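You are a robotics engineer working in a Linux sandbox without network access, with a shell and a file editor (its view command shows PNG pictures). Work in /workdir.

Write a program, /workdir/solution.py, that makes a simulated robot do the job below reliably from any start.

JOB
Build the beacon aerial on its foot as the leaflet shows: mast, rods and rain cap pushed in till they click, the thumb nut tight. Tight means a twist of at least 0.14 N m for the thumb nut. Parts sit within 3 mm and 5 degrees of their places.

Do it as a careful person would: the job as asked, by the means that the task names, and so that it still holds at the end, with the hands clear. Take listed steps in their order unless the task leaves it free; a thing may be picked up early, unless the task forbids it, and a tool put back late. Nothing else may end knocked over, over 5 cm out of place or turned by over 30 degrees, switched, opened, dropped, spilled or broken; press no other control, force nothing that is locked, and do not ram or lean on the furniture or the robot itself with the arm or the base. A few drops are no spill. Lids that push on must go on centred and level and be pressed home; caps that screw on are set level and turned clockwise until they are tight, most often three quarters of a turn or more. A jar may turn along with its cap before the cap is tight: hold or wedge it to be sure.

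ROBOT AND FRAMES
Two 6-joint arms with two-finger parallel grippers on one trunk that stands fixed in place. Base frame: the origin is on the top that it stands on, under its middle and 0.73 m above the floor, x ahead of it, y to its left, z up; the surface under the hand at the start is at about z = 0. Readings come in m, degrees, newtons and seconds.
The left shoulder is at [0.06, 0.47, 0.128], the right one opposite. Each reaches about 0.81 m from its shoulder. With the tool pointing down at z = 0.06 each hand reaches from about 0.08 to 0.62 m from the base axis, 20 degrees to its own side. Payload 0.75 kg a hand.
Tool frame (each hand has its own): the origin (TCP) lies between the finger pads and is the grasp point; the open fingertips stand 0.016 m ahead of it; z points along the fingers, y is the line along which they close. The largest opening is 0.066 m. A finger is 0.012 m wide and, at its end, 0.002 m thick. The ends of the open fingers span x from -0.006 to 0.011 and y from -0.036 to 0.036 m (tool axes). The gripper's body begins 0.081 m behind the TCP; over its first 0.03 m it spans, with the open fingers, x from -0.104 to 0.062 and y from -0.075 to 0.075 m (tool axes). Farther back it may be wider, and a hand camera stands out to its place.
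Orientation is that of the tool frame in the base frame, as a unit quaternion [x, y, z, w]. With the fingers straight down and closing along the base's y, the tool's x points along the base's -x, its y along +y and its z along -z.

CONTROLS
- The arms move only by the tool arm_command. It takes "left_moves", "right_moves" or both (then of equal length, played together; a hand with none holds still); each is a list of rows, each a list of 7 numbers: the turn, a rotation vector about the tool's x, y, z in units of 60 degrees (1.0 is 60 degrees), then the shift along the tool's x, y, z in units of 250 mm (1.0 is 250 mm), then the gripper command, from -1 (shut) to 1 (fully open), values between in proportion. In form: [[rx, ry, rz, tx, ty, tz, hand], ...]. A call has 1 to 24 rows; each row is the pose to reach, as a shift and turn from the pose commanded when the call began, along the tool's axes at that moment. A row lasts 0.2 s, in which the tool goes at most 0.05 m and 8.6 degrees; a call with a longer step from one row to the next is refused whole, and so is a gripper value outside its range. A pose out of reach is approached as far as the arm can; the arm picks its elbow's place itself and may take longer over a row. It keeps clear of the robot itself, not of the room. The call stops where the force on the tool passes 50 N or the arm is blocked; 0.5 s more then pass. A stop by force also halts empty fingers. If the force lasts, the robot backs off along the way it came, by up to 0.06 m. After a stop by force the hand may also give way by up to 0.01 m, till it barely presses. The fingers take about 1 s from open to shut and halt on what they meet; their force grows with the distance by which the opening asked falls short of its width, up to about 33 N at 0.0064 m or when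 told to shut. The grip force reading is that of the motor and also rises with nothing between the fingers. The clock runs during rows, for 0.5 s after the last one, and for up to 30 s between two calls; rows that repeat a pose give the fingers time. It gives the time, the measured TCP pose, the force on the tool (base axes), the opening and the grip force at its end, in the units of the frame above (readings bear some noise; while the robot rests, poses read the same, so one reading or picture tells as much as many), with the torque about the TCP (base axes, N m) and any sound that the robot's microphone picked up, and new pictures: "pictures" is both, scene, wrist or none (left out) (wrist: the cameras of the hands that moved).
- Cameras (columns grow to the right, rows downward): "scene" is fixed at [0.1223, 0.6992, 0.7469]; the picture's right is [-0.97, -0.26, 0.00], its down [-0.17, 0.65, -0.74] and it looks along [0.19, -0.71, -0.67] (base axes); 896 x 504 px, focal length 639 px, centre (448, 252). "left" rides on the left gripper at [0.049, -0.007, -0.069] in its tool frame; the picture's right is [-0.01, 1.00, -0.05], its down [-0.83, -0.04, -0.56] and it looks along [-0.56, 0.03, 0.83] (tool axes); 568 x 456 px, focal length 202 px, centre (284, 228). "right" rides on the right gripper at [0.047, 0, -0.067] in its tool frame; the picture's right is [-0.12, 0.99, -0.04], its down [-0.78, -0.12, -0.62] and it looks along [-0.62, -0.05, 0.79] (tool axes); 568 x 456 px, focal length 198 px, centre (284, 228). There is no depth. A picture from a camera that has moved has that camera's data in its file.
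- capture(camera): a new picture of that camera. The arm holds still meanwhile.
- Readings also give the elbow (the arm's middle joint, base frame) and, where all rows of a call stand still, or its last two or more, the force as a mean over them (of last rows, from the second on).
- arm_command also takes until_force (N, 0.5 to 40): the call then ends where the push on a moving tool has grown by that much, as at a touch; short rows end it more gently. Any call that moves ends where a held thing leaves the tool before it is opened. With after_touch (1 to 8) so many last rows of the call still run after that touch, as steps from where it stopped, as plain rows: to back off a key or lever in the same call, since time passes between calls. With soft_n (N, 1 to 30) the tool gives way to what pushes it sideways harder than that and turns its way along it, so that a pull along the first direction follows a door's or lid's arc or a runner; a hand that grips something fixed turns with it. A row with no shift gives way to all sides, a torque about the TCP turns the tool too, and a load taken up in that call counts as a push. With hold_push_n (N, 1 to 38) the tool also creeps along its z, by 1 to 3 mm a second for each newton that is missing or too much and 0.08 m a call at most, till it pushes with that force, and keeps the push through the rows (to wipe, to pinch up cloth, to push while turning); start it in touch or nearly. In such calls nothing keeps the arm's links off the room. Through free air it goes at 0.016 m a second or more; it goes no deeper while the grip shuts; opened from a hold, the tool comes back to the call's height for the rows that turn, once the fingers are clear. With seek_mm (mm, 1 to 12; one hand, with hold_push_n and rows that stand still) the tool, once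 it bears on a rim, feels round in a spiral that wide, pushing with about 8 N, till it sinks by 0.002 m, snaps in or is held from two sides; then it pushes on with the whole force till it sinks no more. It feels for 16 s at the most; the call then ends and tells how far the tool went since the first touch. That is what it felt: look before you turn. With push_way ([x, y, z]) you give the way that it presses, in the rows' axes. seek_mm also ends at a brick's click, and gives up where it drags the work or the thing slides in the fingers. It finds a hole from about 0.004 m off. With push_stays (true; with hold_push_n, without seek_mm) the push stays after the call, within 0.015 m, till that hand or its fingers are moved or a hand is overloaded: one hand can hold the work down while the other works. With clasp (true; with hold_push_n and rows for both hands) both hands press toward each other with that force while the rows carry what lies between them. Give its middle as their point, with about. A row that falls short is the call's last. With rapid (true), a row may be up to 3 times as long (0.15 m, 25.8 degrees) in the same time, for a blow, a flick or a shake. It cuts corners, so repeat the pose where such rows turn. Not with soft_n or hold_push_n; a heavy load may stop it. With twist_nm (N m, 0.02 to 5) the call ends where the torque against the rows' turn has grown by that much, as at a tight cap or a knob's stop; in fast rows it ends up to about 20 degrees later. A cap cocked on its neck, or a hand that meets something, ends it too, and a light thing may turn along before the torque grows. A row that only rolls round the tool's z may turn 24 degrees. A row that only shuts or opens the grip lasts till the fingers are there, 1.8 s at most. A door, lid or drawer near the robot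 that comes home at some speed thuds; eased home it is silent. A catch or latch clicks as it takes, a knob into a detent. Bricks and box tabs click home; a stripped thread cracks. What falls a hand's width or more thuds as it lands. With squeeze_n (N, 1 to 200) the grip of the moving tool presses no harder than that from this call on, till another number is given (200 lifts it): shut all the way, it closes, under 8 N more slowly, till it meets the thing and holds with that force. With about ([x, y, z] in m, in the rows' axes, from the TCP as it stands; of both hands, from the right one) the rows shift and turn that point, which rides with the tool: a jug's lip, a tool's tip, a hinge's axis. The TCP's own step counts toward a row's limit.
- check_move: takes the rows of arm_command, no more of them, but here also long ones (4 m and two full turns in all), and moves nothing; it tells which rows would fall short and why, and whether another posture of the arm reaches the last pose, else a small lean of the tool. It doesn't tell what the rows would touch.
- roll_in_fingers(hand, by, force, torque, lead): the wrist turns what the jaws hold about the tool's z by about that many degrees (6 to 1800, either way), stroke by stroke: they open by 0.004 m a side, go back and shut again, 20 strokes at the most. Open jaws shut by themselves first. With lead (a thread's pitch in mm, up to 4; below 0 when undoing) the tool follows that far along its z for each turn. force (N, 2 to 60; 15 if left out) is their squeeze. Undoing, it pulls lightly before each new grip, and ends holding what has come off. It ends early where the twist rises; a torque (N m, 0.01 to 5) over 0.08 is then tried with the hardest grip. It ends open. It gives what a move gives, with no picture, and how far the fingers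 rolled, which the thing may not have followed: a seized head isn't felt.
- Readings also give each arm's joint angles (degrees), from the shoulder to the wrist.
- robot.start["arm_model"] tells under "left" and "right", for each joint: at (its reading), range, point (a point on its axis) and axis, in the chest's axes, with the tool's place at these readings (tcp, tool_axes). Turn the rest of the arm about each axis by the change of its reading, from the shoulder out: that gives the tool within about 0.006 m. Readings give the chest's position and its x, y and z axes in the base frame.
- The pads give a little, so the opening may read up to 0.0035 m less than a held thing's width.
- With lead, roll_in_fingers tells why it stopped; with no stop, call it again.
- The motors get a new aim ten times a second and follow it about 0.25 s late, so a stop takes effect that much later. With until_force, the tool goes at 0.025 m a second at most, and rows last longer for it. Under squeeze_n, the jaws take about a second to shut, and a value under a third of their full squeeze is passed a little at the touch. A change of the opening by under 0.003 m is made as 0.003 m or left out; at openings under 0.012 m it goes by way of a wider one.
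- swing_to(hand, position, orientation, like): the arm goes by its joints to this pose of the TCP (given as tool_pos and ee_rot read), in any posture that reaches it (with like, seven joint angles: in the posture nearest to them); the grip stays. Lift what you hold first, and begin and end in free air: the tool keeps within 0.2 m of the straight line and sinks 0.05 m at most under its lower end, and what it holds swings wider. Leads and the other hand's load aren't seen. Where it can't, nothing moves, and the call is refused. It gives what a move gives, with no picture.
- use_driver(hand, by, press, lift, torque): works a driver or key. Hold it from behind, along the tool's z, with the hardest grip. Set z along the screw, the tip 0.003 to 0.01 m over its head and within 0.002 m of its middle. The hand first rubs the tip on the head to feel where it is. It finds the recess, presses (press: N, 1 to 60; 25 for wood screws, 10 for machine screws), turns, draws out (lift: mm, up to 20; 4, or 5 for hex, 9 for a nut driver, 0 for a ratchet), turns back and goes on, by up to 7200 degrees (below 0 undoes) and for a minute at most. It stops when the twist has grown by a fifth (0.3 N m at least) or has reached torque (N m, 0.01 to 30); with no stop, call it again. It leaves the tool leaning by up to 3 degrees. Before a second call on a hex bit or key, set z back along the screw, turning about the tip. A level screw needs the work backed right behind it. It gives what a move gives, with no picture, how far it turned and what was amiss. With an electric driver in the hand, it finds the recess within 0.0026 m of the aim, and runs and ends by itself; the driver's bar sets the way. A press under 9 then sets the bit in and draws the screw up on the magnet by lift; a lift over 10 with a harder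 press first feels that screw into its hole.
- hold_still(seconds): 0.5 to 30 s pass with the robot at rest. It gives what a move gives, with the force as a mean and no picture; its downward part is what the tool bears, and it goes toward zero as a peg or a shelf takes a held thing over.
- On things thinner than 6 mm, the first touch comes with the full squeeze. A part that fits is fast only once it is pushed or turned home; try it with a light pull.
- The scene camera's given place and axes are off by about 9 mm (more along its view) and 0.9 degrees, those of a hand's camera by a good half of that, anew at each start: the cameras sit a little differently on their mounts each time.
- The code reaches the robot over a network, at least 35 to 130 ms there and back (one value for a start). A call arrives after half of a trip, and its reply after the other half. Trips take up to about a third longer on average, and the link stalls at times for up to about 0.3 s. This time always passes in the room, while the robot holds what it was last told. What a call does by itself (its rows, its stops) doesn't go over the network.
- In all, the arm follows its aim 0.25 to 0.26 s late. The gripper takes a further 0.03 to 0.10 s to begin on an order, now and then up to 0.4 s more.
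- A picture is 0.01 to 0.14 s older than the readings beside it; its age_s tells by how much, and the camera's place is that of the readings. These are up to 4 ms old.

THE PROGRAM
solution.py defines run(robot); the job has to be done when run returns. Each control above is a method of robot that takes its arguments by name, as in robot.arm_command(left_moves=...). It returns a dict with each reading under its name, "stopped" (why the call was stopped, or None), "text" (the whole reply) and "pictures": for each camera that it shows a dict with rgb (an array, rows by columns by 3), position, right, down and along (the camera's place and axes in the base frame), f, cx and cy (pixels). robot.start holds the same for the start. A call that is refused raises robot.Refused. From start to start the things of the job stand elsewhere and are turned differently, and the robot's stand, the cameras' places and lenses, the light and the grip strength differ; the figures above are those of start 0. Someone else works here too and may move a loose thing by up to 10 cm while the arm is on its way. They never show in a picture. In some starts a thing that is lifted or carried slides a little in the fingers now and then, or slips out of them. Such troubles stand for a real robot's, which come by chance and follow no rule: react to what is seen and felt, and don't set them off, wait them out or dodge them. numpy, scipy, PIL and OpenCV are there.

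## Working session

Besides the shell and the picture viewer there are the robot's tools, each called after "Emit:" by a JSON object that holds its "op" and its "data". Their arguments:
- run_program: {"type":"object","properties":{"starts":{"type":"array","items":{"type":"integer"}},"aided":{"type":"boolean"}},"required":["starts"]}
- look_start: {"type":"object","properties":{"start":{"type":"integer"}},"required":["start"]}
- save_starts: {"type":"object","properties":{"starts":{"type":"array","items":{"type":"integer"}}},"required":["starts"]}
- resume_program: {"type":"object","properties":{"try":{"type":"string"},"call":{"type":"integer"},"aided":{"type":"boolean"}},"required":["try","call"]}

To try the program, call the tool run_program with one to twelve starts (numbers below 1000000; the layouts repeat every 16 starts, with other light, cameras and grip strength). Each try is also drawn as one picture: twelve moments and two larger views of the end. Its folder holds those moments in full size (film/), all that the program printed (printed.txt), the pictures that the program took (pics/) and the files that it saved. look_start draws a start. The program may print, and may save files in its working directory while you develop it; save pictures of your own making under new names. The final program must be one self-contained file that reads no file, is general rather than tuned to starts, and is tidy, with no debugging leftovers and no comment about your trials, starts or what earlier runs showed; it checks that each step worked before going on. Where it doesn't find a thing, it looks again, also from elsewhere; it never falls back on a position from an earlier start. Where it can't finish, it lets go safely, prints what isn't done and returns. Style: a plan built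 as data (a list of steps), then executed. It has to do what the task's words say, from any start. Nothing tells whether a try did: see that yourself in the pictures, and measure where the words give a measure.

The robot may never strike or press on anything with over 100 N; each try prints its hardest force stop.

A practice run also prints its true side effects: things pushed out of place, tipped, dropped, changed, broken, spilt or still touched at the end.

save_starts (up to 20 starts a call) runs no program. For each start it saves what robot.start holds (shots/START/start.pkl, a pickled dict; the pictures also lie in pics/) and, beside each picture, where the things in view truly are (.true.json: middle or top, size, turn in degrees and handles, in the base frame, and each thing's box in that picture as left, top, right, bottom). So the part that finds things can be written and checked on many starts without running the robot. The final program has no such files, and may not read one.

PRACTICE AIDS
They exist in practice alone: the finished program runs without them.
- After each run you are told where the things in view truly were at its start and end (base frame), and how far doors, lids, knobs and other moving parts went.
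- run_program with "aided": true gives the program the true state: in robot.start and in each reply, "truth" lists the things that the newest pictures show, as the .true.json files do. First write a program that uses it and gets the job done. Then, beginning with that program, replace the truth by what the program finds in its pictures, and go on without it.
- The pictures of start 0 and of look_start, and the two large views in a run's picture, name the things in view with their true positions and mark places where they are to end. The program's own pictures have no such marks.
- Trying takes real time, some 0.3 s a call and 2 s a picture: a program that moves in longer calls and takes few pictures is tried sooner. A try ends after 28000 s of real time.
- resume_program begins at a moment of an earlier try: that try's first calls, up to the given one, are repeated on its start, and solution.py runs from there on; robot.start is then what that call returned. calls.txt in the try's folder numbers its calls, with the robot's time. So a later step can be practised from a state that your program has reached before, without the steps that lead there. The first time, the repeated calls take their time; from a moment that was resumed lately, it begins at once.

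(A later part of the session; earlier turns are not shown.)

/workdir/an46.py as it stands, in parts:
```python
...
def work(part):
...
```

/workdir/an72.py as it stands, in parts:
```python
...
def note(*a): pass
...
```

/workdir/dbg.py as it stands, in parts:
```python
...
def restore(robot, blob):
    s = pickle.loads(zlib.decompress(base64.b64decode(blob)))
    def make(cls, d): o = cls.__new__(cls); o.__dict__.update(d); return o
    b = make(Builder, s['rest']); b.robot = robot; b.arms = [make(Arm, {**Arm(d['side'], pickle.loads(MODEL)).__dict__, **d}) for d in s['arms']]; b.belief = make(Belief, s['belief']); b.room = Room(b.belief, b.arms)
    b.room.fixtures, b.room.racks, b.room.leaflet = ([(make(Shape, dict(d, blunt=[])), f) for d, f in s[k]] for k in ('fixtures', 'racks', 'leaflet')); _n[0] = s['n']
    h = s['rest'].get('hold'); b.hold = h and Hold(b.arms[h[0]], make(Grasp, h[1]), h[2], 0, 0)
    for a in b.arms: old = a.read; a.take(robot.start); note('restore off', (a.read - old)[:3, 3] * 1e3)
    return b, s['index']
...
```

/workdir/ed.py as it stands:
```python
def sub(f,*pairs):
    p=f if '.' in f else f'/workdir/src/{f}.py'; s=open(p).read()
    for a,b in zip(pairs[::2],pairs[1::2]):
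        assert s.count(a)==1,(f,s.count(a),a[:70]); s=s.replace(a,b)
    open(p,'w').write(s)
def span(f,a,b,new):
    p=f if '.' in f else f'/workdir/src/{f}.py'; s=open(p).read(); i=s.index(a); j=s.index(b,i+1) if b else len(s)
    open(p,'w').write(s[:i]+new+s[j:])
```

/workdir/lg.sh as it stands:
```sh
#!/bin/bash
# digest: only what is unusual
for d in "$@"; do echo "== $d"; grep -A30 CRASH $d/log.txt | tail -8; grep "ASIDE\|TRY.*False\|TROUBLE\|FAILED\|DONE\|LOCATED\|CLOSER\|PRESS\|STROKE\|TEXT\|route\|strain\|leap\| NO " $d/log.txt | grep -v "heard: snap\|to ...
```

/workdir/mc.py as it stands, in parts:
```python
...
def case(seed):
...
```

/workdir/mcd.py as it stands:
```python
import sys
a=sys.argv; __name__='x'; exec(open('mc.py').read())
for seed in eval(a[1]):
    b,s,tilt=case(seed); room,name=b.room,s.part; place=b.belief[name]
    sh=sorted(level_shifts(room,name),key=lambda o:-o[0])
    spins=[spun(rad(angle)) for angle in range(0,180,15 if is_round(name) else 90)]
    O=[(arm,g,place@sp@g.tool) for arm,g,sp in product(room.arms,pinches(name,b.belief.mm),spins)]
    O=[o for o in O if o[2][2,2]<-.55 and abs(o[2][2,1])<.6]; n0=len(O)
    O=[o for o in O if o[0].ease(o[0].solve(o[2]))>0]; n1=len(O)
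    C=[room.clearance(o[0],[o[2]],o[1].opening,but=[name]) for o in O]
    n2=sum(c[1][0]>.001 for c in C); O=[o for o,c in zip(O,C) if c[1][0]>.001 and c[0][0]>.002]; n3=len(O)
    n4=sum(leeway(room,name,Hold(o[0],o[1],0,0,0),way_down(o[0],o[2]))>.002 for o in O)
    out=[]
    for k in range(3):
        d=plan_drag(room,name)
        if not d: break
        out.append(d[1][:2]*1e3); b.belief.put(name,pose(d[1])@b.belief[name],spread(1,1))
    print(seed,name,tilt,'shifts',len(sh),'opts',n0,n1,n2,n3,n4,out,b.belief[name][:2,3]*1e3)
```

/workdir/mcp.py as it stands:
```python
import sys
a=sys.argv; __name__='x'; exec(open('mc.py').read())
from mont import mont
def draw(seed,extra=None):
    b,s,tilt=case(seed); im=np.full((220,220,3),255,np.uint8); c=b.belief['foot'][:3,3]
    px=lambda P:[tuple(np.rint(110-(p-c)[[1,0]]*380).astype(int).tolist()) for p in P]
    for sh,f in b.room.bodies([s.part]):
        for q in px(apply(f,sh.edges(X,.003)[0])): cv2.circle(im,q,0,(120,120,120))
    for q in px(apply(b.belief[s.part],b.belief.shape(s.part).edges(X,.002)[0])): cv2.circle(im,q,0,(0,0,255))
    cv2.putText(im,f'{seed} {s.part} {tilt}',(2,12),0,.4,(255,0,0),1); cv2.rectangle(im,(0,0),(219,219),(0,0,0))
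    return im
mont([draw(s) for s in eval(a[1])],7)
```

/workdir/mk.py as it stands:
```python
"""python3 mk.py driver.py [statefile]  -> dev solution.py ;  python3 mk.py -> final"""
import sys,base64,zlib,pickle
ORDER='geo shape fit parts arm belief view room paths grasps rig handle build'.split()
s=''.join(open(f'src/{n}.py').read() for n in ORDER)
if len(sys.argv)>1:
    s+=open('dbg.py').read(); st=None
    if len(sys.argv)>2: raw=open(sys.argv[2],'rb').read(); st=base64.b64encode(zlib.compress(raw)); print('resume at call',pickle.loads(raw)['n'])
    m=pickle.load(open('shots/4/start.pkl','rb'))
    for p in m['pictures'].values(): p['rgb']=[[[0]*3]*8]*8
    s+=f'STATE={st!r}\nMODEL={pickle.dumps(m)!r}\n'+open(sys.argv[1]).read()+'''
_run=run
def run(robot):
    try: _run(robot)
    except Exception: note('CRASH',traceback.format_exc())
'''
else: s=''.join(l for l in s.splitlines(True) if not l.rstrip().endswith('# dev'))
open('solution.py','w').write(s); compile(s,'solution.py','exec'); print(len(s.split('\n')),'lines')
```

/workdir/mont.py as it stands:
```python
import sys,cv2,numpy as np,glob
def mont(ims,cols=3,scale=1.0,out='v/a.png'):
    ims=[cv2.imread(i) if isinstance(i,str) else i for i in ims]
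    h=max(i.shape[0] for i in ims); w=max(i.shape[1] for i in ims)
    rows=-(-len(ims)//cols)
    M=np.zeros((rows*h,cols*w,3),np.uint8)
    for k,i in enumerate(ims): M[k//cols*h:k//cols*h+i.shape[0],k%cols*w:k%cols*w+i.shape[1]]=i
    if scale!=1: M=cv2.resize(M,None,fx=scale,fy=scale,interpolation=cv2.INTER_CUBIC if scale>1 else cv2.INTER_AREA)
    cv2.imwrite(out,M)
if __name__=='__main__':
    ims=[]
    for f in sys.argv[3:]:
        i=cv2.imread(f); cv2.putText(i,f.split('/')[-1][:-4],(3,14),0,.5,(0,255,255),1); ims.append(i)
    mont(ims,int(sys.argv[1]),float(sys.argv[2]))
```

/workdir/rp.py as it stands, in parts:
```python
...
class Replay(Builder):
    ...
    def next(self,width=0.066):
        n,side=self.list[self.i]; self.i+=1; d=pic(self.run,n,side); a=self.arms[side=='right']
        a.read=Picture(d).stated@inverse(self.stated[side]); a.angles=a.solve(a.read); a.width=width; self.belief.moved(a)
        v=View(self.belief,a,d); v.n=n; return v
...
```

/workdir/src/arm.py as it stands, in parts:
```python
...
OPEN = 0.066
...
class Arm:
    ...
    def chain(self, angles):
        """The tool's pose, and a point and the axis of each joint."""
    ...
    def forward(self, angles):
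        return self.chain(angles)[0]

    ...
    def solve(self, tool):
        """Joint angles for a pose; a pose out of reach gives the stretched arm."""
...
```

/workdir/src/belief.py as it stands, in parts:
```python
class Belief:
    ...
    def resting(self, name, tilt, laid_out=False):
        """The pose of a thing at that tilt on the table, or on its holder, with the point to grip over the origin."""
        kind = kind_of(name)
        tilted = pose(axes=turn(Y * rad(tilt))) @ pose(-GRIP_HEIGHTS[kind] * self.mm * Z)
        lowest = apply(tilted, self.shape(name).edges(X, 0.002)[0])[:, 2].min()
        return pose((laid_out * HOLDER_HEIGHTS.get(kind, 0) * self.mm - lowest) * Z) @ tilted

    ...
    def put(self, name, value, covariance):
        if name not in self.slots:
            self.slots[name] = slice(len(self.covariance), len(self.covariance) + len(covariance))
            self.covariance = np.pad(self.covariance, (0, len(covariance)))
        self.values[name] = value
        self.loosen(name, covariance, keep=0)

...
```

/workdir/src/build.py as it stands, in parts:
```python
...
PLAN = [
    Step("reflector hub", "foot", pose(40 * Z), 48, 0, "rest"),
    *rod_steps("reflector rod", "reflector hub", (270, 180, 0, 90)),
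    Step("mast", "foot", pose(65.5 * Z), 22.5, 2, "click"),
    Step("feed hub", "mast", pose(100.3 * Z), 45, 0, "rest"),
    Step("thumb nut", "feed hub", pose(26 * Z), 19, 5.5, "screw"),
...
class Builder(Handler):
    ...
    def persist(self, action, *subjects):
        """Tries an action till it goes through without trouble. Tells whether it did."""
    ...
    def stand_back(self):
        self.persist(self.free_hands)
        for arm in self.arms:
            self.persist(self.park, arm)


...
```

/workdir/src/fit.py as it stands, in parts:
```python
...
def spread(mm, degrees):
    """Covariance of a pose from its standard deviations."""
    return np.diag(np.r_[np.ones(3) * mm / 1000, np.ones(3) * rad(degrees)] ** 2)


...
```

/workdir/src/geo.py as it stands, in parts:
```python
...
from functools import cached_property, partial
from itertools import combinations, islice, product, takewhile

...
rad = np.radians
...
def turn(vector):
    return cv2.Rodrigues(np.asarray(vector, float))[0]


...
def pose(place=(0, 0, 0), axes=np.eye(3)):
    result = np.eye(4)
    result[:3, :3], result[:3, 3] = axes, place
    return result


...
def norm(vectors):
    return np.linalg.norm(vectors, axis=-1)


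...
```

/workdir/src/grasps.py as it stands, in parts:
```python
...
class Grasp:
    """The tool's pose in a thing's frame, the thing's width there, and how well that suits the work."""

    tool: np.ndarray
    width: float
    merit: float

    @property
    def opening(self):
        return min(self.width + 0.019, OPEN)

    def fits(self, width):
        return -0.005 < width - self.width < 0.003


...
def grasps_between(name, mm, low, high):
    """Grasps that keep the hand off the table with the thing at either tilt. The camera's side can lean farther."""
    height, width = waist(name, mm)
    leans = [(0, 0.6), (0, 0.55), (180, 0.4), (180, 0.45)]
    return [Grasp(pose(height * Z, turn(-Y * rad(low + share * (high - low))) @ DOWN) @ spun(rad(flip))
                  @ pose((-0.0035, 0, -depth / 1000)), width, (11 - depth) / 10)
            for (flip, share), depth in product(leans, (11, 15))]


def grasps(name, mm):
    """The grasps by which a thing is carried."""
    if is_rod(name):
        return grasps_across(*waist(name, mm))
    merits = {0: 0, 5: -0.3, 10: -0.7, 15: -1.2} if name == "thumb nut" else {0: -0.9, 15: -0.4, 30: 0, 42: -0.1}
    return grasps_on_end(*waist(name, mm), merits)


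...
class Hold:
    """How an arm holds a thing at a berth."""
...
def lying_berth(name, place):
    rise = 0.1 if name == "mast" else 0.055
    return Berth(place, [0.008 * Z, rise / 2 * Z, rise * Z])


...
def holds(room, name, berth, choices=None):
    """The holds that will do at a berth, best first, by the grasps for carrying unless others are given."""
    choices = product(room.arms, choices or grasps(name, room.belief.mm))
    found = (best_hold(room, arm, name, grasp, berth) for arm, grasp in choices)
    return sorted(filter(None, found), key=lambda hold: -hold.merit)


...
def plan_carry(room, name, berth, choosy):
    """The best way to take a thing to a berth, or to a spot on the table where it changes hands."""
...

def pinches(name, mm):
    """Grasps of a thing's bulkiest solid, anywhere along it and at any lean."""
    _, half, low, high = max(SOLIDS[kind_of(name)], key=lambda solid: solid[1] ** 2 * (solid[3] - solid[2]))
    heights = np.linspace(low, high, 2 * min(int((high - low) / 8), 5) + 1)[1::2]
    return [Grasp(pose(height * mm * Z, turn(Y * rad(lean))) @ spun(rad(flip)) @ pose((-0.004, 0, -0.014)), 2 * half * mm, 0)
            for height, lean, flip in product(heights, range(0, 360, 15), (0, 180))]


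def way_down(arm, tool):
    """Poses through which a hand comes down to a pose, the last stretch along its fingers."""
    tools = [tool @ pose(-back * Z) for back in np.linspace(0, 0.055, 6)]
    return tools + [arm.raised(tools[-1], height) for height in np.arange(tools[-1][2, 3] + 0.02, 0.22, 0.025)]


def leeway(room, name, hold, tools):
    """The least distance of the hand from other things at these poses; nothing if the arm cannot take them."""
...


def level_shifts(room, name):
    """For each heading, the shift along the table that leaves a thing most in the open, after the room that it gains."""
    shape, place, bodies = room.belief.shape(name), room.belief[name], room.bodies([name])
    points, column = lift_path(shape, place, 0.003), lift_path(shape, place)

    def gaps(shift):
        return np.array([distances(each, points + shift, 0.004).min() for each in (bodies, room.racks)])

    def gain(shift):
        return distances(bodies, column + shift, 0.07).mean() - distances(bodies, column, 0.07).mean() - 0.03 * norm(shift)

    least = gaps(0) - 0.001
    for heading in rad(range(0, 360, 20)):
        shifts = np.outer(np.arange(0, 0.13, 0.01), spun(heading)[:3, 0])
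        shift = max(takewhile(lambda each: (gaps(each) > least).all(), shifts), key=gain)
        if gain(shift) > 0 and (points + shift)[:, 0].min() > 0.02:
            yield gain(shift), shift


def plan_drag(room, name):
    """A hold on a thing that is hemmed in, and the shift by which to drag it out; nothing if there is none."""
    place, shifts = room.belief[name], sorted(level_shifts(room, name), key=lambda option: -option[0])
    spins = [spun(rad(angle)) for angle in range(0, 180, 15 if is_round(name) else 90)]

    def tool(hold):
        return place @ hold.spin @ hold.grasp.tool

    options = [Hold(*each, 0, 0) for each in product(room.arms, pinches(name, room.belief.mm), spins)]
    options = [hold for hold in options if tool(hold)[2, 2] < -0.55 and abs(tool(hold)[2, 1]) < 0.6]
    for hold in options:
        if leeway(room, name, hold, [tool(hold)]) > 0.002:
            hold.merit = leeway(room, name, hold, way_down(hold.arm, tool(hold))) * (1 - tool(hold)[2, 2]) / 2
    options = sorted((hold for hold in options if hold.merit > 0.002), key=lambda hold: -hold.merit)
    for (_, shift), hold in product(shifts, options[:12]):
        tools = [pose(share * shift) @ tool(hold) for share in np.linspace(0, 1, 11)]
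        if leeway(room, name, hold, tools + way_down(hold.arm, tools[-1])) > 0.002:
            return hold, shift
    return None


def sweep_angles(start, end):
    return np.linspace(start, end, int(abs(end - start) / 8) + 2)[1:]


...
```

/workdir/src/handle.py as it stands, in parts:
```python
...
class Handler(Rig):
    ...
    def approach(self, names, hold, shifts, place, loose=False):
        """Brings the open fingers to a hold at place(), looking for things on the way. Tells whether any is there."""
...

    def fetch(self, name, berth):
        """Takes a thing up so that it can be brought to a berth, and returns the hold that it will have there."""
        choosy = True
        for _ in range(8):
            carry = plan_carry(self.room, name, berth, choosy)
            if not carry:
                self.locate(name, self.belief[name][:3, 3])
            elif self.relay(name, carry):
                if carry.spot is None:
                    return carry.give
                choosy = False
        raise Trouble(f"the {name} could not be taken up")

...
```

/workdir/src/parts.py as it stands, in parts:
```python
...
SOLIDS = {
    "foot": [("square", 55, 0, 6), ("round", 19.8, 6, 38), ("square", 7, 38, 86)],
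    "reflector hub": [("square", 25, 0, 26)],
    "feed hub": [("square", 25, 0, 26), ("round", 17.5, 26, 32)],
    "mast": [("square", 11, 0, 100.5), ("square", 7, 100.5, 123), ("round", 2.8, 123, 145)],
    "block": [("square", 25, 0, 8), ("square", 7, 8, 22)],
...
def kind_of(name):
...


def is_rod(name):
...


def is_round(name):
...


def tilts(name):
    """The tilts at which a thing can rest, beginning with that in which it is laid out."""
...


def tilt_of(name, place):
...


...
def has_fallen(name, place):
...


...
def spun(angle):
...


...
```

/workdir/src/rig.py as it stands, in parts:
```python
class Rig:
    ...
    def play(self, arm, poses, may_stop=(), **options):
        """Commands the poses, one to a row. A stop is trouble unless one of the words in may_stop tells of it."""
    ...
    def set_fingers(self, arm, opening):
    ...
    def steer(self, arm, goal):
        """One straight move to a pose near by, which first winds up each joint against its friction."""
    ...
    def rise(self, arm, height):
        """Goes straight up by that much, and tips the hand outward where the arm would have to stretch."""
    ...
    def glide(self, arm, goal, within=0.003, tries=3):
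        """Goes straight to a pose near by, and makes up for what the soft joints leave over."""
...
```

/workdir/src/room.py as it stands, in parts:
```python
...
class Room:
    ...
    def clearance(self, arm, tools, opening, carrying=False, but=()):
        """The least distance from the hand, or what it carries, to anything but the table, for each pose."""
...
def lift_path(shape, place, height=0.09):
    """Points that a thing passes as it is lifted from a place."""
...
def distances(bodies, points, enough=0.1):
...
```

```bash
cd /workdir && cat > an73.py <<'E'
__name__='x'; exec(open('mc.py').read())
b,s,tilt=case(117); R=b.room; B=b.belief; name=s.part; print(B['size']*100)
for g in grasps_between(name,B.mm,90,180):
    t=B[name]@g.tool; print(t[2,2]*100, R.clearance(b.arms[0],[t],g.opening,but=[name])[1]*1e3, end=' | ')
    t=B.resting(name,90)@g.tool; print(t[2,2]*100, R.clearance(b.arms[0],[t],g.opening,but=[name])[1]*1e3)
print(len(holds(R,name,lying_berth(name,B[name]),grasps_between(name,B.mm,90,180))))
for size in (.91,.96,1.02):
  B.values['size'][0]=size
  for name in ['thumb nut','rain cap','feed hub','reflector hub','mast']:
    for tilt in tilts(name)[1:]:
        less=max(tilt-90,0); print(size,name,tilt,[tuple(round(1e3*float(R.clearance(b.arms[0],[pose((.3,.3,0))@B.resting(name,tt)@g.tool],g.opening)[1][0]),1) for tt in (tilt,less)) for g in grasps_between(name,B.mm,less,tilt)][1::2])
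  name='dipole rod 1'; print([round(1e3*float(R.clearance(b.arms[0],[pose((.3,.3,0))@B.resting(name,90.5)@g.tool],g.opening)[1][0]),1) for g in grasps(name,B.mm)])
E
python3 an73.py
```

```text
[96.]
-80.90169943749474 [-0.8] | -58.77852522924732 [3.5]
-80.90169943749474 [2.4] | -58.77852522924732 [5.9]
-76.04059656000311 [-5.2] | -64.94480483301838 [4.9]
-76.04059656000311 [-2.2] | -64.94480483301838 [7.5]
-58.778525229247315 [-3.3] | -80.90169943749474 [6.]
-58.778525229247315 [-0.9] | -80.90169943749474 [9.3]
-64.94480483301837 [-1.9] | -76.04059656000311 [1.6]
-64.94480483301837 [0.7] | -76.04059656000311 [4.6]
0
0.91 thumb nut 52 [(8.9, 5.3), (8.8, 5.5), (7.5, 6.7), (7.7, 6.6)]
0.91 thumb nut 90 [(8.6, 2.5), (4.0, 4.1), (5.2, 5.9), (6.8, 1.3)]
0.91 thumb nut 180 [(2.2, 5.2), (-2.5, 6.8), (-1.2, 8.6), (0.4, 4.0)]
0.91 rain cap 90 [(15.9, 5.2), (11.3, 6.8), (12.5, 8.6), (14.1, 4.0)]
0.91 rain cap 180 [(13.8, 12.5), (9.2, 14.1), (10.4, 15.9), (12.0, 11.3)]
0.91 feed hub 90 [(19.5, 5.2), (14.9, 6.8), (16.1, 8.6), (17.8, 4.0)]
0.91 feed hub 180 [(14.1, 16.1), (9.4, 17.8), (10.7, 19.5), (12.3, 14.9)]
0.91 reflector hub 90 [(19.5, 5.2), (14.9, 6.8), (16.1, 8.6), (17.8, 4.0)]
0.91 reflector hub 180 [(8.6, 16.1), (4.0, 17.8), (5.2, 19.5), (6.8, 14.9)]
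0.91 mast 90 [(6.8, 66.2), (2.2, 67.8), (3.4, 69.6), (5.0, 65.0)]
[-3.0, 1.4, -2.3, 2.2, -2.8, 1.6, -2.9, 1.1, -2.6, 1.8, -2.4, 2.1, -3.5, 0.9, -4.1, -0.1]
0.96 thumb nut 52 [(9.6, 5.8), (9.4, 6.0), (8.2, 7.2), (8.4, 7.1)]
0.96 thumb nut 90 [(9.3, 3.0), (4.6, 4.6), (5.9, 6.4), (7.5, 1.8)]
0.96 thumb nut 180 [(2.4, 5.9), (-2.2, 7.5), (-0.9, 9.3), (0.7, 4.6)]
0.96 rain cap 90 [(16.9, 5.9), (12.3, 7.5), (13.6, 9.3), (15.2, 4.6)]
0.96 rain cap 180 [(14.7, 13.6), (10.1, 15.2), (11.3, 16.9), (12.9, 12.3)]
0.96 feed hub 90 [(20.8, 5.9), (16.2, 7.5), (17.4, 9.3), (19.0, 4.6)]
0.96 feed hub 180 [(15.0, 17.4), (10.4, 19.0), (11.6, 20.8), (13.3, 16.2)]
0.96 reflector hub 90 [(20.8, 5.9), (16.2, 7.5), (17.4, 9.3), (19.0, 4.6)]
0.96 reflector hub 180 [(9.3, 17.4), (4.6, 19.0), (5.9, 20.8), (7.5, 16.2)]
0.96 mast 90 [(7.3, 70.2), (2.7, 71.8), (4.0, 73.6), (5.6, 69.0)]
[-2.7, 1.7, -1.9, 2.6, -2.5, 1.9, -2.5, 1.4, -2.3, 2.2, -2.0, 2.5, -3.1, 1.2, -3.8, 0.2]
1.02 thumb nut 52 [(10.3, 6.4), (10.2, 6.6), (8.9, 7.8), (9.1, 7.7)]
1.02 thumb nut 90 [(10.0, 3.6), (5.4, 5.2), (6.7, 7.0), (8.3, 2.4)]
1.02 thumb nut 180 [(2.8, 6.7), (-1.8, 8.3), (-0.6, 10.0), (1.0, 5.4)]
1.02 rain cap 90 [(18.2, 6.7), (13.6, 8.3), (14.8, 10.0), (16.4, 5.4)]
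1.02 rain cap 180 [(15.8, 14.8), (11.2, 16.4), (12.4, 18.2), (14.1, 13.6)]
1.02 feed hub 90 [(22.3, 6.7), (17.7, 8.3), (18.9, 10.0), (20.5, 5.4)]
1.02 feed hub 180 [(16.2, 18.9), (11.5, 20.5), (12.8, 22.3), (14.4, 17.7)]
1.02 reflector hub 90 [(22.3, 6.7), (17.7, 8.3), (18.9, 10.0), (20.5, 5.4)]
1.02 reflector hub 180 [(10.0, 18.9), (5.4, 20.5), (6.7, 22.3), (8.3, 17.7)]
1.02 mast 90 [(8.0, 75.0), (3.4, 76.6), (4.6, 78.4), (6.2, 73.8)]
[-2.3, 2.1, -1.5, 3.0, -2.1, 2.3, -2.1, 1.8, -1.9, 2.6, -1.7, 2.8, -2.8, 1.6, -3.4, 0.6]
```

```bash
cd /workdir && python3 - <<'E'
from ed import *
sub('grasps','product(leans, (11, 15))','product(leans, (15, 11))',
'''    """The tool's pose in a thing's frame, the thing's width there, and how well that suits the work."""
''','''    """The tool's pose in a thing's frame, the thing's width there, how well that suits the work, and the fingers' play."""
''','''    merit: float

    @property
    def opening(self):
        return min(self.width + 0.019, OPEN)''','''    merit: float
    play: float = 0.019

    @property
    def opening(self):
        return min(self.width + self.play, OPEN)''')
span('grasps','def pinches(','def way_down','''def pinches(name, mm):
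    """Grasps of a thing's bulkiest solid, anywhere along it and at any lean."""
    _, half, low, high = max(SOLIDS[kind_of(name)], key=lambda solid: solid[1] ** 2 * (solid[3] - solid[2]))
    heights = np.linspace(low, high, 2 * min(int((high - low) / 8), 5) + 1)[1::2]
    tips = pose((-0.004, 0, -0.0155 if half < 20 else -0.014))
    return [Grasp(pose(height * mm * Z, turn(Y * rad(lean))) @ spun(rad(flip)) @ tips, 2 * half * mm, 0, 0.013)
            for height, lean, flip in product(heights - 1, range(0, 360, 15), (0, 180))]


''')
span('grasps','def level_shifts(','def plan_drag','''def level_shifts(room, name):
    """Shifts along the table that leave a thing more in the open, best first. Long things go only lengthwise."""
    shape, place, bodies = room.belief.shape(name), room.belief[name], room.bodies([name])
    points, column = lift_path(shape, place, 0.003), lift_path(shape, place)

    def gaps(shift):
        return np.array([distances(bodies, points + shift, 0.004).min(), distances(room.racks, points + shift, -0.003).min()])

    def gain(shift):
        return distances(bodies, column + shift, 0.07).mean() - distances(bodies, column, 0.07).mean() - 0.03 * norm(shift)

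    ways = [turn(Z * heading)[0] for heading in rad(range(0, 360, 20))]
    if is_rod(name) or name == "mast":
        ways = np.outer((1, -1), place[:3, 2] * [1, 1, 0])
    least, lengths = gaps(0) - 0.001, np.arange(0, 0.13, 0.01)
    shifts = [max(takewhile(lambda shift: (gaps(shift) > least).all(), np.outer(lengths, way)), key=gain) for way in ways]
    return sorted((shift for shift in shifts if norm(shift) > 0.009 and (points + shift)[:, 0].min() > 0.02), key=gain)[::-1]


''')
sub('grasps','sorted(level_shifts(room, name), key=lambda option: -option[0])','level_shifts(room, name)','for (_, shift), hold in','for shift, hold in')
E
time OMP_NUM_THREADS=1 OPENBLAS_NUM_THREADS=1 timeout 570 python3 mc.py "$(cat none1.txt)"
```

```text
('dipole rod', 90.5) {'shove1': 13, 'none': 8, 'shove2': 1}
('feed hub', 0) {'none': 1}
('feed hub', 90) {'shove1': 2, 'none': 1}
('mast', 90) {'shove1': 6, 'none': 9}
('rain cap', 0) {'shove1': 4}
('rain cap', 90) {'none': 3, 'shove1': 2}
('rain cap', 180) {'shove1': 2}
('reflector rod', 90.5) {'shove1': 3}
('thumb nut', 52) {'shove1': 2, 'shove3': 1}
('thumb nut', 90) {'shove1': 3, 'none': 1}
('thumb nut', 180) {'none': 5, 'plan': 1}
none [16, 25, 41, 59, 62, 66, 90, 100, 110, 131, 134, 141, 148, 194, 212, 226, 231, 248, 251, 268, 277, 282, 294, 313, 319, 320, 336, 337] time 5.061837736298056 33.31266736984253
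real	2m53.040s
user	5m42.284s
sys	0m0.128s
```

```bash
cd /workdir && sed -i 's/sh=sorted(level_shifts(room,name),key=lambda o:-o\[0\])/sh=level_shifts(room,name)/' mcd.py; L="[16, 25, 41, 59, 62, 66, 90, 100, 110, 131, 134, 141, 148, 194, 212, 226, 231, 248, 251, 268, 277, 282, 294, 313, 319, 320, 336, 337]"; rm -f v/a.png; python3 mcp.py "$L"; python3 mcd.py "$L"
```

```text
16 rain cap 90 shifts 15 opts 420 339 291 10 0 [] [197.3 -43.7]
25 dipole rod 1 90.5 shifts 1 opts 700 316 69 19 14 [array([ 7. , 18.7])] [ 159.5 -278. ]
41 thumb nut 180 shifts 12 opts 336 151 127 0 0 [] [ 332.2 -193.6]
59 dipole rod 1 90.5 shifts 2 opts 700 262 62 13 0 [] [383.4 -85.9]
62 dipole rod 4 90.5 shifts 2 opts 700 335 102 38 17 [array([ 80.3, -40.6])] [ 301.3 -211.1]
66 thumb nut 180 shifts 16 opts 336 250 197 57 19 [array([53.6, 45. ])] [334.3  23.8]
90 mast 90 shifts 1 opts 140 63 55 15 11 [] [ 326.9 -275.9]
100 thumb nut 180 shifts 11 opts 336 145 108 4 0 [] [428.2  29.5]
110 dipole rod 1 90.5 shifts 0 opts 700 450 123 94 84 [] [ 252.4 -101. ]
131 rain cap 90 shifts 10 opts 420 241 205 13 0 [] [ 176.7 -160.9]
134 thumb nut 180 shifts 9 opts 336 88 56 26 2 [array([28.2, 10.3])] [499.6  44.7]
141 mast 90 shifts 0 opts 140 94 79 53 47 [] [ 363.1 -153.9]
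148 rain cap 90 shifts 13 opts 420 186 167 1 0 [] [372.7  56.9]
194 thumb nut 180 shifts 10 opts 336 196 147 0 0 [] [334.2 -72.1]
212 dipole rod 1 90.5 shifts 1 opts 700 189 49 3 0 [] [477.3  42.9]
226 mast 90 shifts 1 opts 140 69 60 24 4 [] [ 509.9 -193. ]
231 dipole rod 3 90.5 shifts 2 opts 700 450 122 58 33 [] [ 333.8 -163.6]
248 dipole rod 3 90.5 shifts 2 opts 700 436 155 50 20 [array([-59.1, 104.4]), array([-19.7,  34.8])] [158.8  83. ]
251 mast 90 shifts 2 opts 140 17 17 6 3 [] [459.4 -40.7]
268 mast 90 shifts 1 opts 140 68 58 16 15 [] [ 332.3 -302.6]
277 mast 90 shifts 0 opts 140 83 72 25 0 [] [478.1  74.3]
282 dipole rod 3 90.5 shifts 1 opts 700 272 81 0 0 [] [ 173.6 -341.4]
294 mast 90 shifts 2 opts 140 25 25 14 6 [] [460.8 -82.7]
313 thumb nut 90 shifts 17 opts 140 73 43 19 8 [array([-61.3, -51.4])] [134.6  82.7]
319 mast 90 shifts 1 opts 140 68 58 16 3 [] [413.5 -45.3]
320 feed hub 90 shifts 9 opts 84 55 55 2 1 [array([-10.4,  59.1])] [319.6 157.8]
336 mast 90 shifts 2 opts 140 83 73 30 2 [] [432.7   6.3]
337 feed hub 0 shifts 13 opts 168 100 65 2 0 [] [373.7 -11.3]
```

View /workdir/v/a.png

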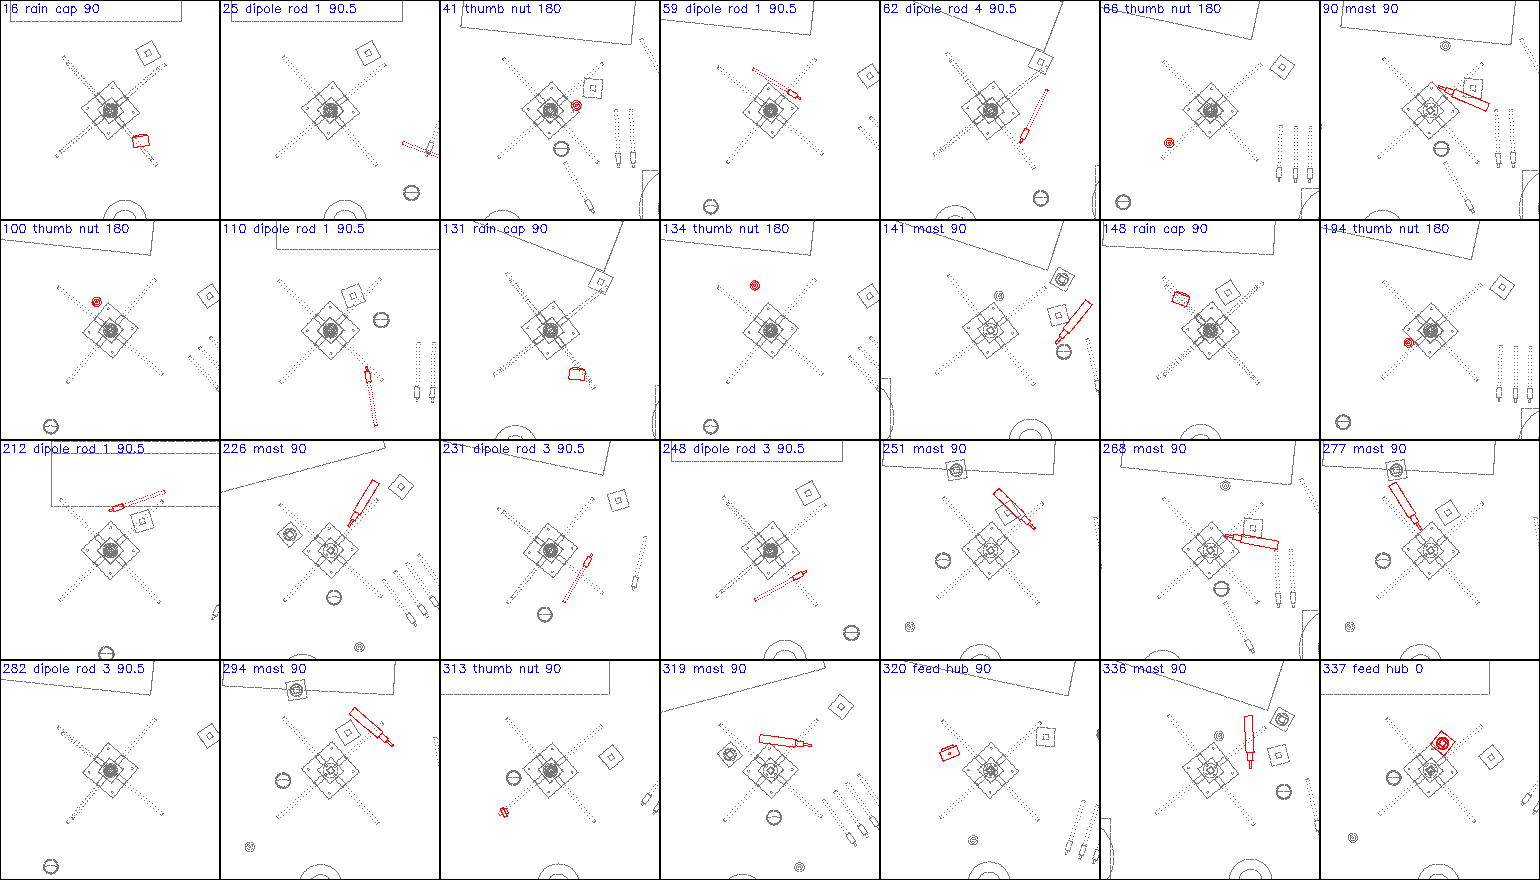

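```bash
cd /workdir && python3 - <<'E'
from ed import *
span('grasps','def level_shifts(','def sweep_angles','''def level_shifts(room, name):
    """The shifts along the table that a thing has room for, first those that leave it most in the open."""
    shape, place, bodies = room.belief.shape(name), room.belief[name], room.bodies([name])
    points, column = lift_path(shape, place, 0.003), lift_path(shape, place)

    def gaps(shift):
        moved = points + shift
        return np.array([distances(bodies, moved, 0.004).min(), distances(room.racks, moved, -0.003).min(),
                         min(moved[:, 0].min(), 0.02)])

    ways, least = [turn(Z * heading)[0] for heading in rad(range(0, 360, 20))], gaps(0) - 0.001
    if is_rod(name) or name == "mast":
        on_holder = points[:, 2].max() > 0.02 and not has_fallen(name, place)
        ways = [turn(Z * heading) @ place[:3, 2] * [1, 1, 0] for heading in rad(range(0, 360, 180 if on_holder else 20))]
    shifts = [shift for way in ways
              for shift in takewhile(lambda shift: (gaps(shift) > least).all(), np.outer(np.arange(0, 0.13, 0.015), way))]
    return sorted((shift for shift in shifts if norm(shift) > 0.02),
                  key=lambda shift: 0.03 * norm(shift) - distances(bodies, column + shift, 0.07).mean())


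def drags(room, name):
    """Holds on a thing as it lies, each with a shift by which it can be dragged."""
    spins = [spun(rad(angle)) for angle in range(0, 180, 15 if is_round(name) else 90)]

    def tool(hold, shift=0 * Z):
        return pose(shift) @ room.belief[name] @ hold.spin @ hold.grasp.tool

    def gets_through(hold, shift):
        stretches = [tool(hold, shift)], [tool(hold, part) for part in np.linspace(0, shift, 10)], way_down(hold.arm, tool(hold, shift))
        return all(leeway(room, name, hold, tools) > 0.002 for tools in stretches)

    options = [Hold(*each, 0, 0) for each in product(room.arms, pinches(name, room.belief.mm), spins)]
    for hold in options:
        _, roll, dip, _ = tool(hold)[2]
        if dip < -0.55 and abs(roll) < 0.6 and leeway(room, name, hold, [tool(hold)]) > 0.002:
            hold.merit = leeway(room, name, hold, way_down(hold.arm, tool(hold))) * (1 - dip) / 2
    options = sorted((hold for hold in options if hold.merit > 0.002), key=lambda hold: -hold.merit)[:20]
    for shift in level_shifts(room, name):
        yield from islice(((hold, shift) for hold in options if gets_through(hold, shift)), 1)


def plan_drag(room, name):
    """The best way to drag a thing that is hemmed in, if possible to where it can be taken up."""
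    place, mm = room.belief[name], room.belief.mm
    tilt, options = tilt_of(name, place), list(islice(drags(room, name), 30))
    choices = grasps_between(name, mm, max(tilt - 90, 0), tilt) if has_fallen(name, place) else grasps(name, mm)
    freeing = (option for option in options if holds(room, name, lying_berth(name, pose(option[1]) @ place), choices))
    return next(chain(freeing, options), None)


''')
sub('geo','import combinations','import chain, combinations')
E
grep -n "chain" src/*.py | head -20
time OMP_NUM_THREADS=1 OPENBLAS_NUM_THREADS=1 timeout 570 python3 mc.py "$(cat none1.txt)"
```

```text
src/arm.py:31:        chain = np.vstack([np.array(model["point"])[[1, 3, 5]], model["tcp"]])
src/arm.py:33:        self.shoulder = chain[0] + start["chest position"]
src/arm.py:34:        self.lengths, self.ends = norm(np.diff(chain, axis=0)), rad(np.delete(model["range"], 2, 0) + [1, -1]).T
src/arm.py:62:    def chain(self, angles):
src/arm.py:75:        return self.chain(angles)[0]
src/arm.py:79:        tool, points, axes = self.chain(angles)
src/arm.py:113:        _, joints, _ = self.chain(self.solve(tool))
src/geo.py:11:from itertools import chain, combinations, islice, product, takewhile
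src/grasps.py:286:    return next(chain(freeing, options), None)
('dipole rod', 90.5) {'shove1': 19, 'none': 3}
('feed hub', 0) {'none': 1}
('feed hub', 90) {'shove1': 2, 'none': 1}
('mast', 90) {'shove1': 13, 'none': 2}
('rain cap', 0) {'shove1': 4}
('rain cap', 90) {'none': 3, 'shove1': 2}
('rain cap', 180) {'shove1': 2}
('reflector rod', 90.5) {'shove1': 3}
('thumb nut', 52) {'shove1': 3}
('thumb nut', 90) {'shove1': 2, 'none': 1, 'shove3': 1}
('thumb nut', 180) {'none': 4, 'shove3': 1, 'plan': 1}
none [16, 41, 59, 100, 131, 134, 141, 148, 185, 194, 212, 277, 282, 320, 337] time 7.87241515341927 70.33696961402893
real	4m28.549s
user	8m51.907s
sys	0m0.095s
```

```bash
cd /workdir && python3 - <<'E'
from ed import *
sub('geo','import chain, combinations','import combinations')
sub('grasps','next(chain(freeing, options), None)','next(freeing, options[0]) if options else None',
'''        stretches = [tool(hold, shift)], [tool(hold, part) for part in np.linspace(0, shift, 10)], way_down(hold.arm, tool(hold, shift))
        return all(leeway(room, name, hold, tools) > 0.002 for tools in stretches)
''','''        along = [tool(hold, part) for part in np.linspace(0, shift, 10)]
        return all(leeway(room, name, hold, tools) > 0.002 for tools in (along[-1:], along, way_down(hold.arm, along[-1])))
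''')
sub('handle','''    def fetch(self, name, berth):''','''    def drag(self, name, hold, shift):
        """Pinches a thing, draws it along the table and backs away from it."""
        arm, belief, grip = hold.arm, self.belief, hold.spin @ hold.grasp.tool
        shifts = np.outer((-0.008, -0.028, -0.055), (belief[name] @ grip)[:3, 2])
        note("DRAG", name, arm.side, shift * 1e3, shifts[-1] * 1e3)  # dev
        if self.approach([name], hold, shifts, lambda: belief[name], loose=True):
            self.set_fingers(arm, 0)
            if hold.grasp.fits(arm.width):
                start = belief.tool(arm)
                for each in (0.004 * Z, shift + 0.004 * Z, shift + 0.002 * Z):
                    self.glide(arm, pose(each) @ start)
                belief.put(name, pose(shift) @ belief[name], spread(4, 4))
            self.set_fingers(arm, hold.grasp.opening)
        self.steer(arm, pose(shifts[-1]) @ belief[name] @ grip)

    def fetch(self, name, berth):''','''        for _ in range(8):
            carry = plan_carry(self.room, name, berth, choosy)
            if not carry:
''','''        for attempt in range(8):
            carry = plan_carry(self.room, name, berth, choosy)
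            if not carry:
                if attempt and (drag := plan_drag(self.room, name)):
                    self.drag(name, *drag)
''')
E
sed -i 's/"ASIDE\\|/"ASIDE\\|DRAG\\|/' lg.sh; python3 --version; sed -n 300,318p runs/038_start242/calls.txt | tr '\n' ';'; tail -8 runs/038_start242/calls.txt | tr '\n' ';'
```

```text
Python 3.13.15
300 496.9 s arm_command;301 498.9 s arm_command;302 499.8 s arm_command;303 504.8 s arm_command;304 505.6 s arm_command;305 510.3 s arm_command;306 511.1 s arm_command;307 512.0 s arm_command;308 513.7 s arm_command;309 514.9 s arm_command;310 515.8 s arm_command;311 517.3 s arm_command;312 518.2 s arm_command;313 519.4 s arm_command;314 520.7 s arm_command;315 521.9 s arm_command;316 523.2 s arm_command;317 524.4 s arm_command;318 525.7 s arm_command;566 1054.9 s arm_command;567 1059.8 s arm_command;568 1060.6 s arm_command;569 1063.1 s arm_command;570 1064.0 s arm_command;571 1066.0 s arm_command;572 1067.1 s arm_command;573 1071.5 s arm_command;
```

```bash
cd /workdir && python3 - <<'E'
t=[float(l.split()[1]) for l in open('runs/038_start242/calls.txt')]
print(' '.join('%d:%.1f'%(i+1,t[i]-t[i-1]) for i in range(325,380)))
E
ls runs/038_start242/pics/*.png | tail -3
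```

```text
326:3.5 327:0.8 328:2.5 329:0.8 330:2.3 331:0.8 332:2.3 333:0.8 334:3.1 335:0.8 336:3.2 337:0.9 338:2.2 339:2.3 340:0.8 341:2.5 342:0.8 343:2.3 344:0.8 345:2.4 346:0.8 347:3.1 348:0.9 349:3.2 350:0.9 351:12.3 352:2.3 353:4.4 354:0.9 355:4.7 356:0.8 357:2.5 358:0.8 359:2.5 360:0.8 361:4.9 362:1.0 363:4.7 364:0.8 365:2.5 366:0.8 367:2.5 368:0.8 369:4.9 370:0.9 371:2.6 372:0.8 373:2.6 374:0.9 375:4.6 376:0.9 377:2.4 378:0.9 379:2.4 380:0.9
runs/038_start242/pics/617_left.png
runs/038_start242/pics/619_left.png
runs/038_start242/pics/622_left.png
```

```bash
cd /workdir && sed -n 318,326p runs/038_start242/calls.txt | tr '\n' ';'; cat > d9.py <<'E'
def run(robot):
    b,i0=restore(robot,STATE); note(robot.start['text'][:150], robot.start['stopped'])
    for a in b.arms: a.commanded=a.read if a.side=='left' else a.forward(a.solve(a.read)-a.SAG); a.opening=OPEN
    b.set_fingers(b.arms[0],OPEN); b.rise(b.arms[0],.02); b.at=6
    note('RES',b.persist(b.mount,PLAN[6])); b.stand_back()
E
python3 mk.py d9.py s242.pkl
```

```text
318 525.7 s arm_command;319 528.1 s arm_command;320 530.1 s arm_command;321 531.0 s arm_command;322 533.6 s arm_command;323 534.6 s arm_command;324 537.5 s arm_command;325 538.9 s arm_command;326 542.4 s arm_command;resume at call 0
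2043 lines
```

Emit:
{"op": "resume_program", "data": {"try": "038_start242", "call": 322}}

```text
start 242: the program ran to its end; ended at 536 s after 1 calls; force stops 0; side effects: none; picture: runs/040_start242/film.png
truly, at the start (base frame, m): reflector hub middle [0.102, 0.291, 0.004], turned 155.0 degrees; feed hub middle [0.508, 0.064, 0.007], turned -81.0 degrees; aerial mast middle [0.399, -0.071, 0.07], turned 122.0 degrees; reflector rod middle [0.406, 0.305, 0.015], turned -127.0 degrees; reflector rod middle [0.382, 0.274, 0.015], turned -127.0 degrees; reflector rod middle [0.358, 0.242, 0.015], turned -127.0 degrees; reflector rod middle [0.334, 0.211, 0.015], turned -127.0 degrees; dipole rod middle [0.308, -0.313, 0.015], turned -81.0 degrees; dipole rod middle [0.314, -0.352, 0.015], turned -81.0 degrees; dipole rod middle [0.321, -0.391, 0.015], turned -81.0 degrees; dipole rod middle [0.327, -0.43, 0.015], turned -81.0 degrees; thumb nut middle [0.095, 0.188, -0.001], turned 33.0 degrees; rain cap middle [0.27, 0.1, 0.006], turned -47.0 degrees; mast block middle [0.399, -0.071, 0.002], turned -49.0 degrees; reflector rod rack middle [0.379, 0.251, 0.003], turned -127.0 degrees; leaflet middle [0.655, 0.022, 0.124], turned -92.0 degrees
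truly, at the end (base frame, m): reflector hub middle [0.296, -0.025, 0.043], turned -46.0 degrees; feed hub middle [0.447, 0.088, 0.016], turned -82.0 degrees; aerial mast middle [0.296, -0.025, 0.128], turned 132.0 degrees; reflector rod middle [0.226, 0.047, 0.043], turned 44.0 degrees; reflector rod middle [0.368, 0.045, 0.043], turned -46.0 degrees; reflector rod middle [0.224, -0.095, 0.043], turned 134.0 degrees; reflector rod middle [0.366, -0.097, 0.043], turned -136.0 degrees; dipole rod middle [0.308, -0.313, 0.015], turned -81.0 degrees; dipole rod middle [0.314, -0.352, 0.015], turned -81.0 degrees; dipole rod middle [0.321, -0.391, 0.015], turned -81.0 degrees; dipole rod middle [0.327, -0.43, 0.015], turned -81.0 degrees; thumb nut middle [0.095, 0.188, -0.001], turned 33.0 degrees; rain cap middle [0.27, 0.1, 0.006], turned -47.0 degrees; leaflet middle [0.655, 0.022, 0.124], turned -92.0 degrees; reflector rod rack middle [0.379, 0.251, 0.003], turned -127.0 degrees; mast block middle [0.398, -0.073, 0.002], turned -51.0 degrees
```

```bash
cd /workdir && tail -22 runs/040_start242/log.txt; grep -n "force" src/arm.py
```

```text
[1 536s] CRASH Traceback (most recent call last):
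  File "solution.py", line 2041, in run
    try: _run(robot)
         ~~~~^^^^^^^
  File "solution.py", line 2036, in run
    b.set_fingers(b.arms[0],OPEN); b.rise(b.arms[0],.02); b.at=6
    ~~~~~~~~~~~~~^^^^^^^^^^^^^^^^
  File "solution.py", line 1360, in set_fingers
    self.play(arm, [arm.commanded] * rows)
    ~~~~~~~~~^^^^^^^^^^^^^^^^^^^^^^^^^^^^^
  File "solution.py", line 2026, in _play2
    try: return _play(self, arm, poses, **k)
                ~~~~~^^^^^^^^^^^^^^^^^^^^^^^
  File "solution.py", line 1338, in play
    reply = self.take(self.robot.arm_command(**{f"{arm.side}_moves": rows}, **options))
  File "solution.py", line 1989, in _take2
    return _take(self, reply)
  File "solution.py", line 1328, in take
    self.clicked |= bool(re.search("heard:.*(snap|click)", reply["text"]))
    ^^^^^^^^^^^^
AttributeError: 'Builder' object has no attribute 'clicked'

45:        self.force = np.array(reply[f"{side}_wrist_force"])  # dev
```

```bash
cd /workdir && head -5 runs/040_start242/log.txt | cut -c1-200; sed -i 's/b,i0=restore(robot,STATE);/b,i0=restore(robot,STATE); b.clicked=False;/' d9.py && python3 mk.py d9.py s242.pkl
```

```text
[0 0s] restore off [ 17.7 -32.1 113.1]
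[0 0s] restore off [-50.4 -96.8 150.6]
[0 0s] time_s: 533.6
left_tool_pos: [0.4814, 0.0939, 0.1947]
left_ee_rot: [-0.091, 0.96, 0.047, 0.259]
resume at call 0
2043 lines
```

Emit:
{"op": "resume_program", "data": {"try": "038_start242", "call": 322}}

```text
start 242: the program ran to its end; ended at 867 s after 207 calls; force stops 0; side effects: none; picture: runs/041_start242/film.png
truly, at the start (base frame, m): reflector hub middle [0.102, 0.291, 0.004], turned 155.0 degrees; feed hub middle [0.508, 0.064, 0.007], turned -81.0 degrees; aerial mast middle [0.399, -0.071, 0.07], turned 122.0 degrees; reflector rod middle [0.406, 0.305, 0.015], turned -127.0 degrees; reflector rod middle [0.382, 0.274, 0.015], turned -127.0 degrees; reflector rod middle [0.358, 0.242, 0.015], turned -127.0 degrees; reflector rod middle [0.334, 0.211, 0.015], turned -127.0 degrees; dipole rod middle [0.308, -0.313, 0.015], turned -81.0 degrees; dipole rod middle [0.314, -0.352, 0.015], turned -81.0 degrees; dipole rod middle [0.321, -0.391, 0.015], turned -81.0 degrees; dipole rod middle [0.327, -0.43, 0.015], turned -81.0 degrees; thumb nut middle [0.095, 0.188, -0.001], turned 33.0 degrees; rain cap middle [0.27, 0.1, 0.006], turned -47.0 degrees; mast block middle [0.399, -0.071, 0.002], turned -49.0 degrees; reflector rod rack middle [0.379, 0.251, 0.003], turned -127.0 degrees; leaflet middle [0.655, 0.022, 0.124], turned -92.0 degrees
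truly, at the end (base frame, m): reflector hub middle [0.296, -0.025, 0.043], turned -48.0 degrees; feed hub middle [0.296, -0.025, 0.17], turned -49.0 degrees; aerial mast middle [0.296, -0.025, 0.127], turned 131.0 degrees; reflector rod middle [0.229, 0.049, 0.043], turned 42.0 degrees; reflector rod middle [0.37, 0.043, 0.043], turned -48.0 degrees; reflector rod middle [0.222, -0.092, 0.043], turned 132.0 degrees; reflector rod middle [0.363, -0.099, 0.043], turned -138.0 degrees; dipole rod middle [0.308, -0.313, 0.015], turned -81.0 degrees; dipole rod middle [0.314, -0.352, 0.015], turned -81.0 degrees; dipole rod middle [0.321, -0.391, 0.015], turned -81.0 degrees; dipole rod middle [0.327, -0.43, 0.015], turned -81.0 degrees; thumb nut middle [0.095, 0.188, -0.001], turned 33.0 degrees; rain cap middle [0.27, 0.1, 0.006], turned -47.0 degrees; dipole rod rack middle [0.338, -0.368, 0.003], turned -81.0 degrees; reflector rod rack middle [0.379, 0.251, 0.003], turned -127.0 degrees
```

```bash
cd /workdir && grep -v "inch\|push gap" runs/041_start242/log.txt | cut -c1-150 | sed -n 6,60p
```

```text
left_wrist_force: [-0.2, -0.5, 0.2]
left_torque: [0.04 stopped in row 5 (left hand): the held thing left the tool; the commanded pose is now the measured one
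[29 588s] LOCATED feed hub 90 [457.3  71.6  26.7] 1.05 3
[29 588s] DRAG feed hub left [57.5 48.2  0. ] [-8.9 37.9 38.9]
[33 612s]   track feed hub ok 0.77/170 [-2.2 -1.7 -1.2] [ 0.3  0.8 -0. ] s 0.980
[36 616s]   track feed hub ok 0.72/199 [-0.2 -0.  -0.2] [0.2 0.3 0.1] s 0.980
[39 619s]   track feed hub ok 0.74/228 [ 0.  -0.  -0.3] [ 0.   0.2 -0. ] s 0.980
[44 627s] strain 10 2
[45 629s] strain 8 0
[46 630s] strain 9 1
[74 681s] LOCATED feed hub 90 [514.4 118.9  23.9] 1.10 3
[74 681s] PLAN feed hub left -1.0 [475. 400.   0.]
[77 702s]   track feed hub ok 0.96/94 [-1.1 -1.  -1.3] [0.2 0.5 0.1] s 0.980
[80 706s]   track feed hub ok 0.93/120 [-0.1  0.  -0.1] [ 0.1 -0.1  0.2] s 0.981
[82 709s]   track feed hub ok 0.90/116 [-0.  -0.   0.1] [-0.1  0.1 -0.2] s 0.980
[84 712s] grip feed hub 49.1 of 49.0
[86 715s]   track feed hub ok 0.90/112 [ 0.1 -0.6 -0.2] [-0.1  0.3  0.1] s 0.980
[88 720s]   track feed hub ok 0.90/112 [ 0.2  0.1 -0.5] [0.1 1.3 0.2] s 0.980
[96 731s] PLAN feed hub left -0.2 None
[98 734s]   track feed hub ok 0.82/212 [-0.7  0.2  0.3] [ 0.3 -0.3 -0.4] s 0.981
[101 738s]   track feed hub ok 0.86/261 [0.4 0.  0. ] [ 0.1 -0.1 -0. ] s 0.980
[103 740s]   track feed hub ok 0.87/282 [ 0.   0.3 -0.1] [ 0.  -0.2  0. ] s 0.981
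[105 744s] grip feed hub 49.1 of 49.0
[107 747s]   track feed hub ok 0.89/253 [ 0.1 -0.2 -0.2] [ 0.1 -0.2 -0. ] s 0.981
[110 755s]   track feed hub ok 0.85/240 [-0.4 -0.1 -3.7] [-0.2  2.7 -0.1] s 0.981
[110 755s]   track mast ok 0.84/97 [ 0.6 -0.2 -0.9] [ 0.1 -0.2 -0.5] s 0.980
[112 757s]   track feed hub ok 0.85/241 [-0.2 -0.  -0.2] [-0.1  0.4 -0.1] s 0.980
[112 757s]   track mast ok 0.88/98 [-0.6 -0.3 -1.3] [ 0.2  0.1 -0. ] s 0.980
[114 759s]   track feed hub ok 0.84/239 [-0.1 -0.  -0. ] [ 0.   0.2 -0. ] s 0.980
[114 759s]   track mast ok 0.84/101 [ 0.2 -0.3 -0.5] [-0.   0.  -0.4] s 0.980
[136 784s] TRY feed hub (0, 0) gap 14.8 False
[140 789s]   track feed hub ok 0.85/241 [-0.  0.  0.] [ 0.   0.1 -0. ] s 0.980
[140 789s]   track mast ok 0.87/106 [ 0.2 -0.3 -0.7] [ 0.2 -0.1 -0. ] s 0.980
[141 790s]   track feed hub ok 0.85/240 [-0. -0.  0.] [ 0.  0. -0.] s 0.980
[141 790s]   track mast ok 0.87/106 [ 0.1 -0.2 -0.6] [ 0.1 -0.   0.1] s 0.980
[168 820s] TRY feed hub (0, 0) gap 18.6 False
[171 824s]   track feed hub ok 0.86/244 [ 0. -0.  0.] [-0. -0.  0.] s 0.980
[171 824s]   track mast ok 0.87/103 [-0.1  0.2 -0.8] [0.2 0.  0.1] s 0.980
[172 824s]   track feed hub ok 0.85/241 [0. 0. 0.] [ 0. -0. -0.] s 0.980
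[172 824s]   track mast ok 0.87/104 [-0.1  0.2 -0.6] [ 0.3  0.1 -0.1] s 0.980
[200 855s] TRY feed hub (0, 0) gap 0.1 False
[203 859s]   track feed hub ok 0.89/220 [ 0.4 -0.3  0.3] [-0.1  0.2  0.1] s 0.980
[203 859s]   track mast ok 0.90/45 [0.1 0.  0.2] [-0.1  0.1  0. ] s 0.980
[203 859s] RESULT feed hub [ 0.2 -0.4  0.3] [0.  0.1 0.2]
[203 859s] RES True
```

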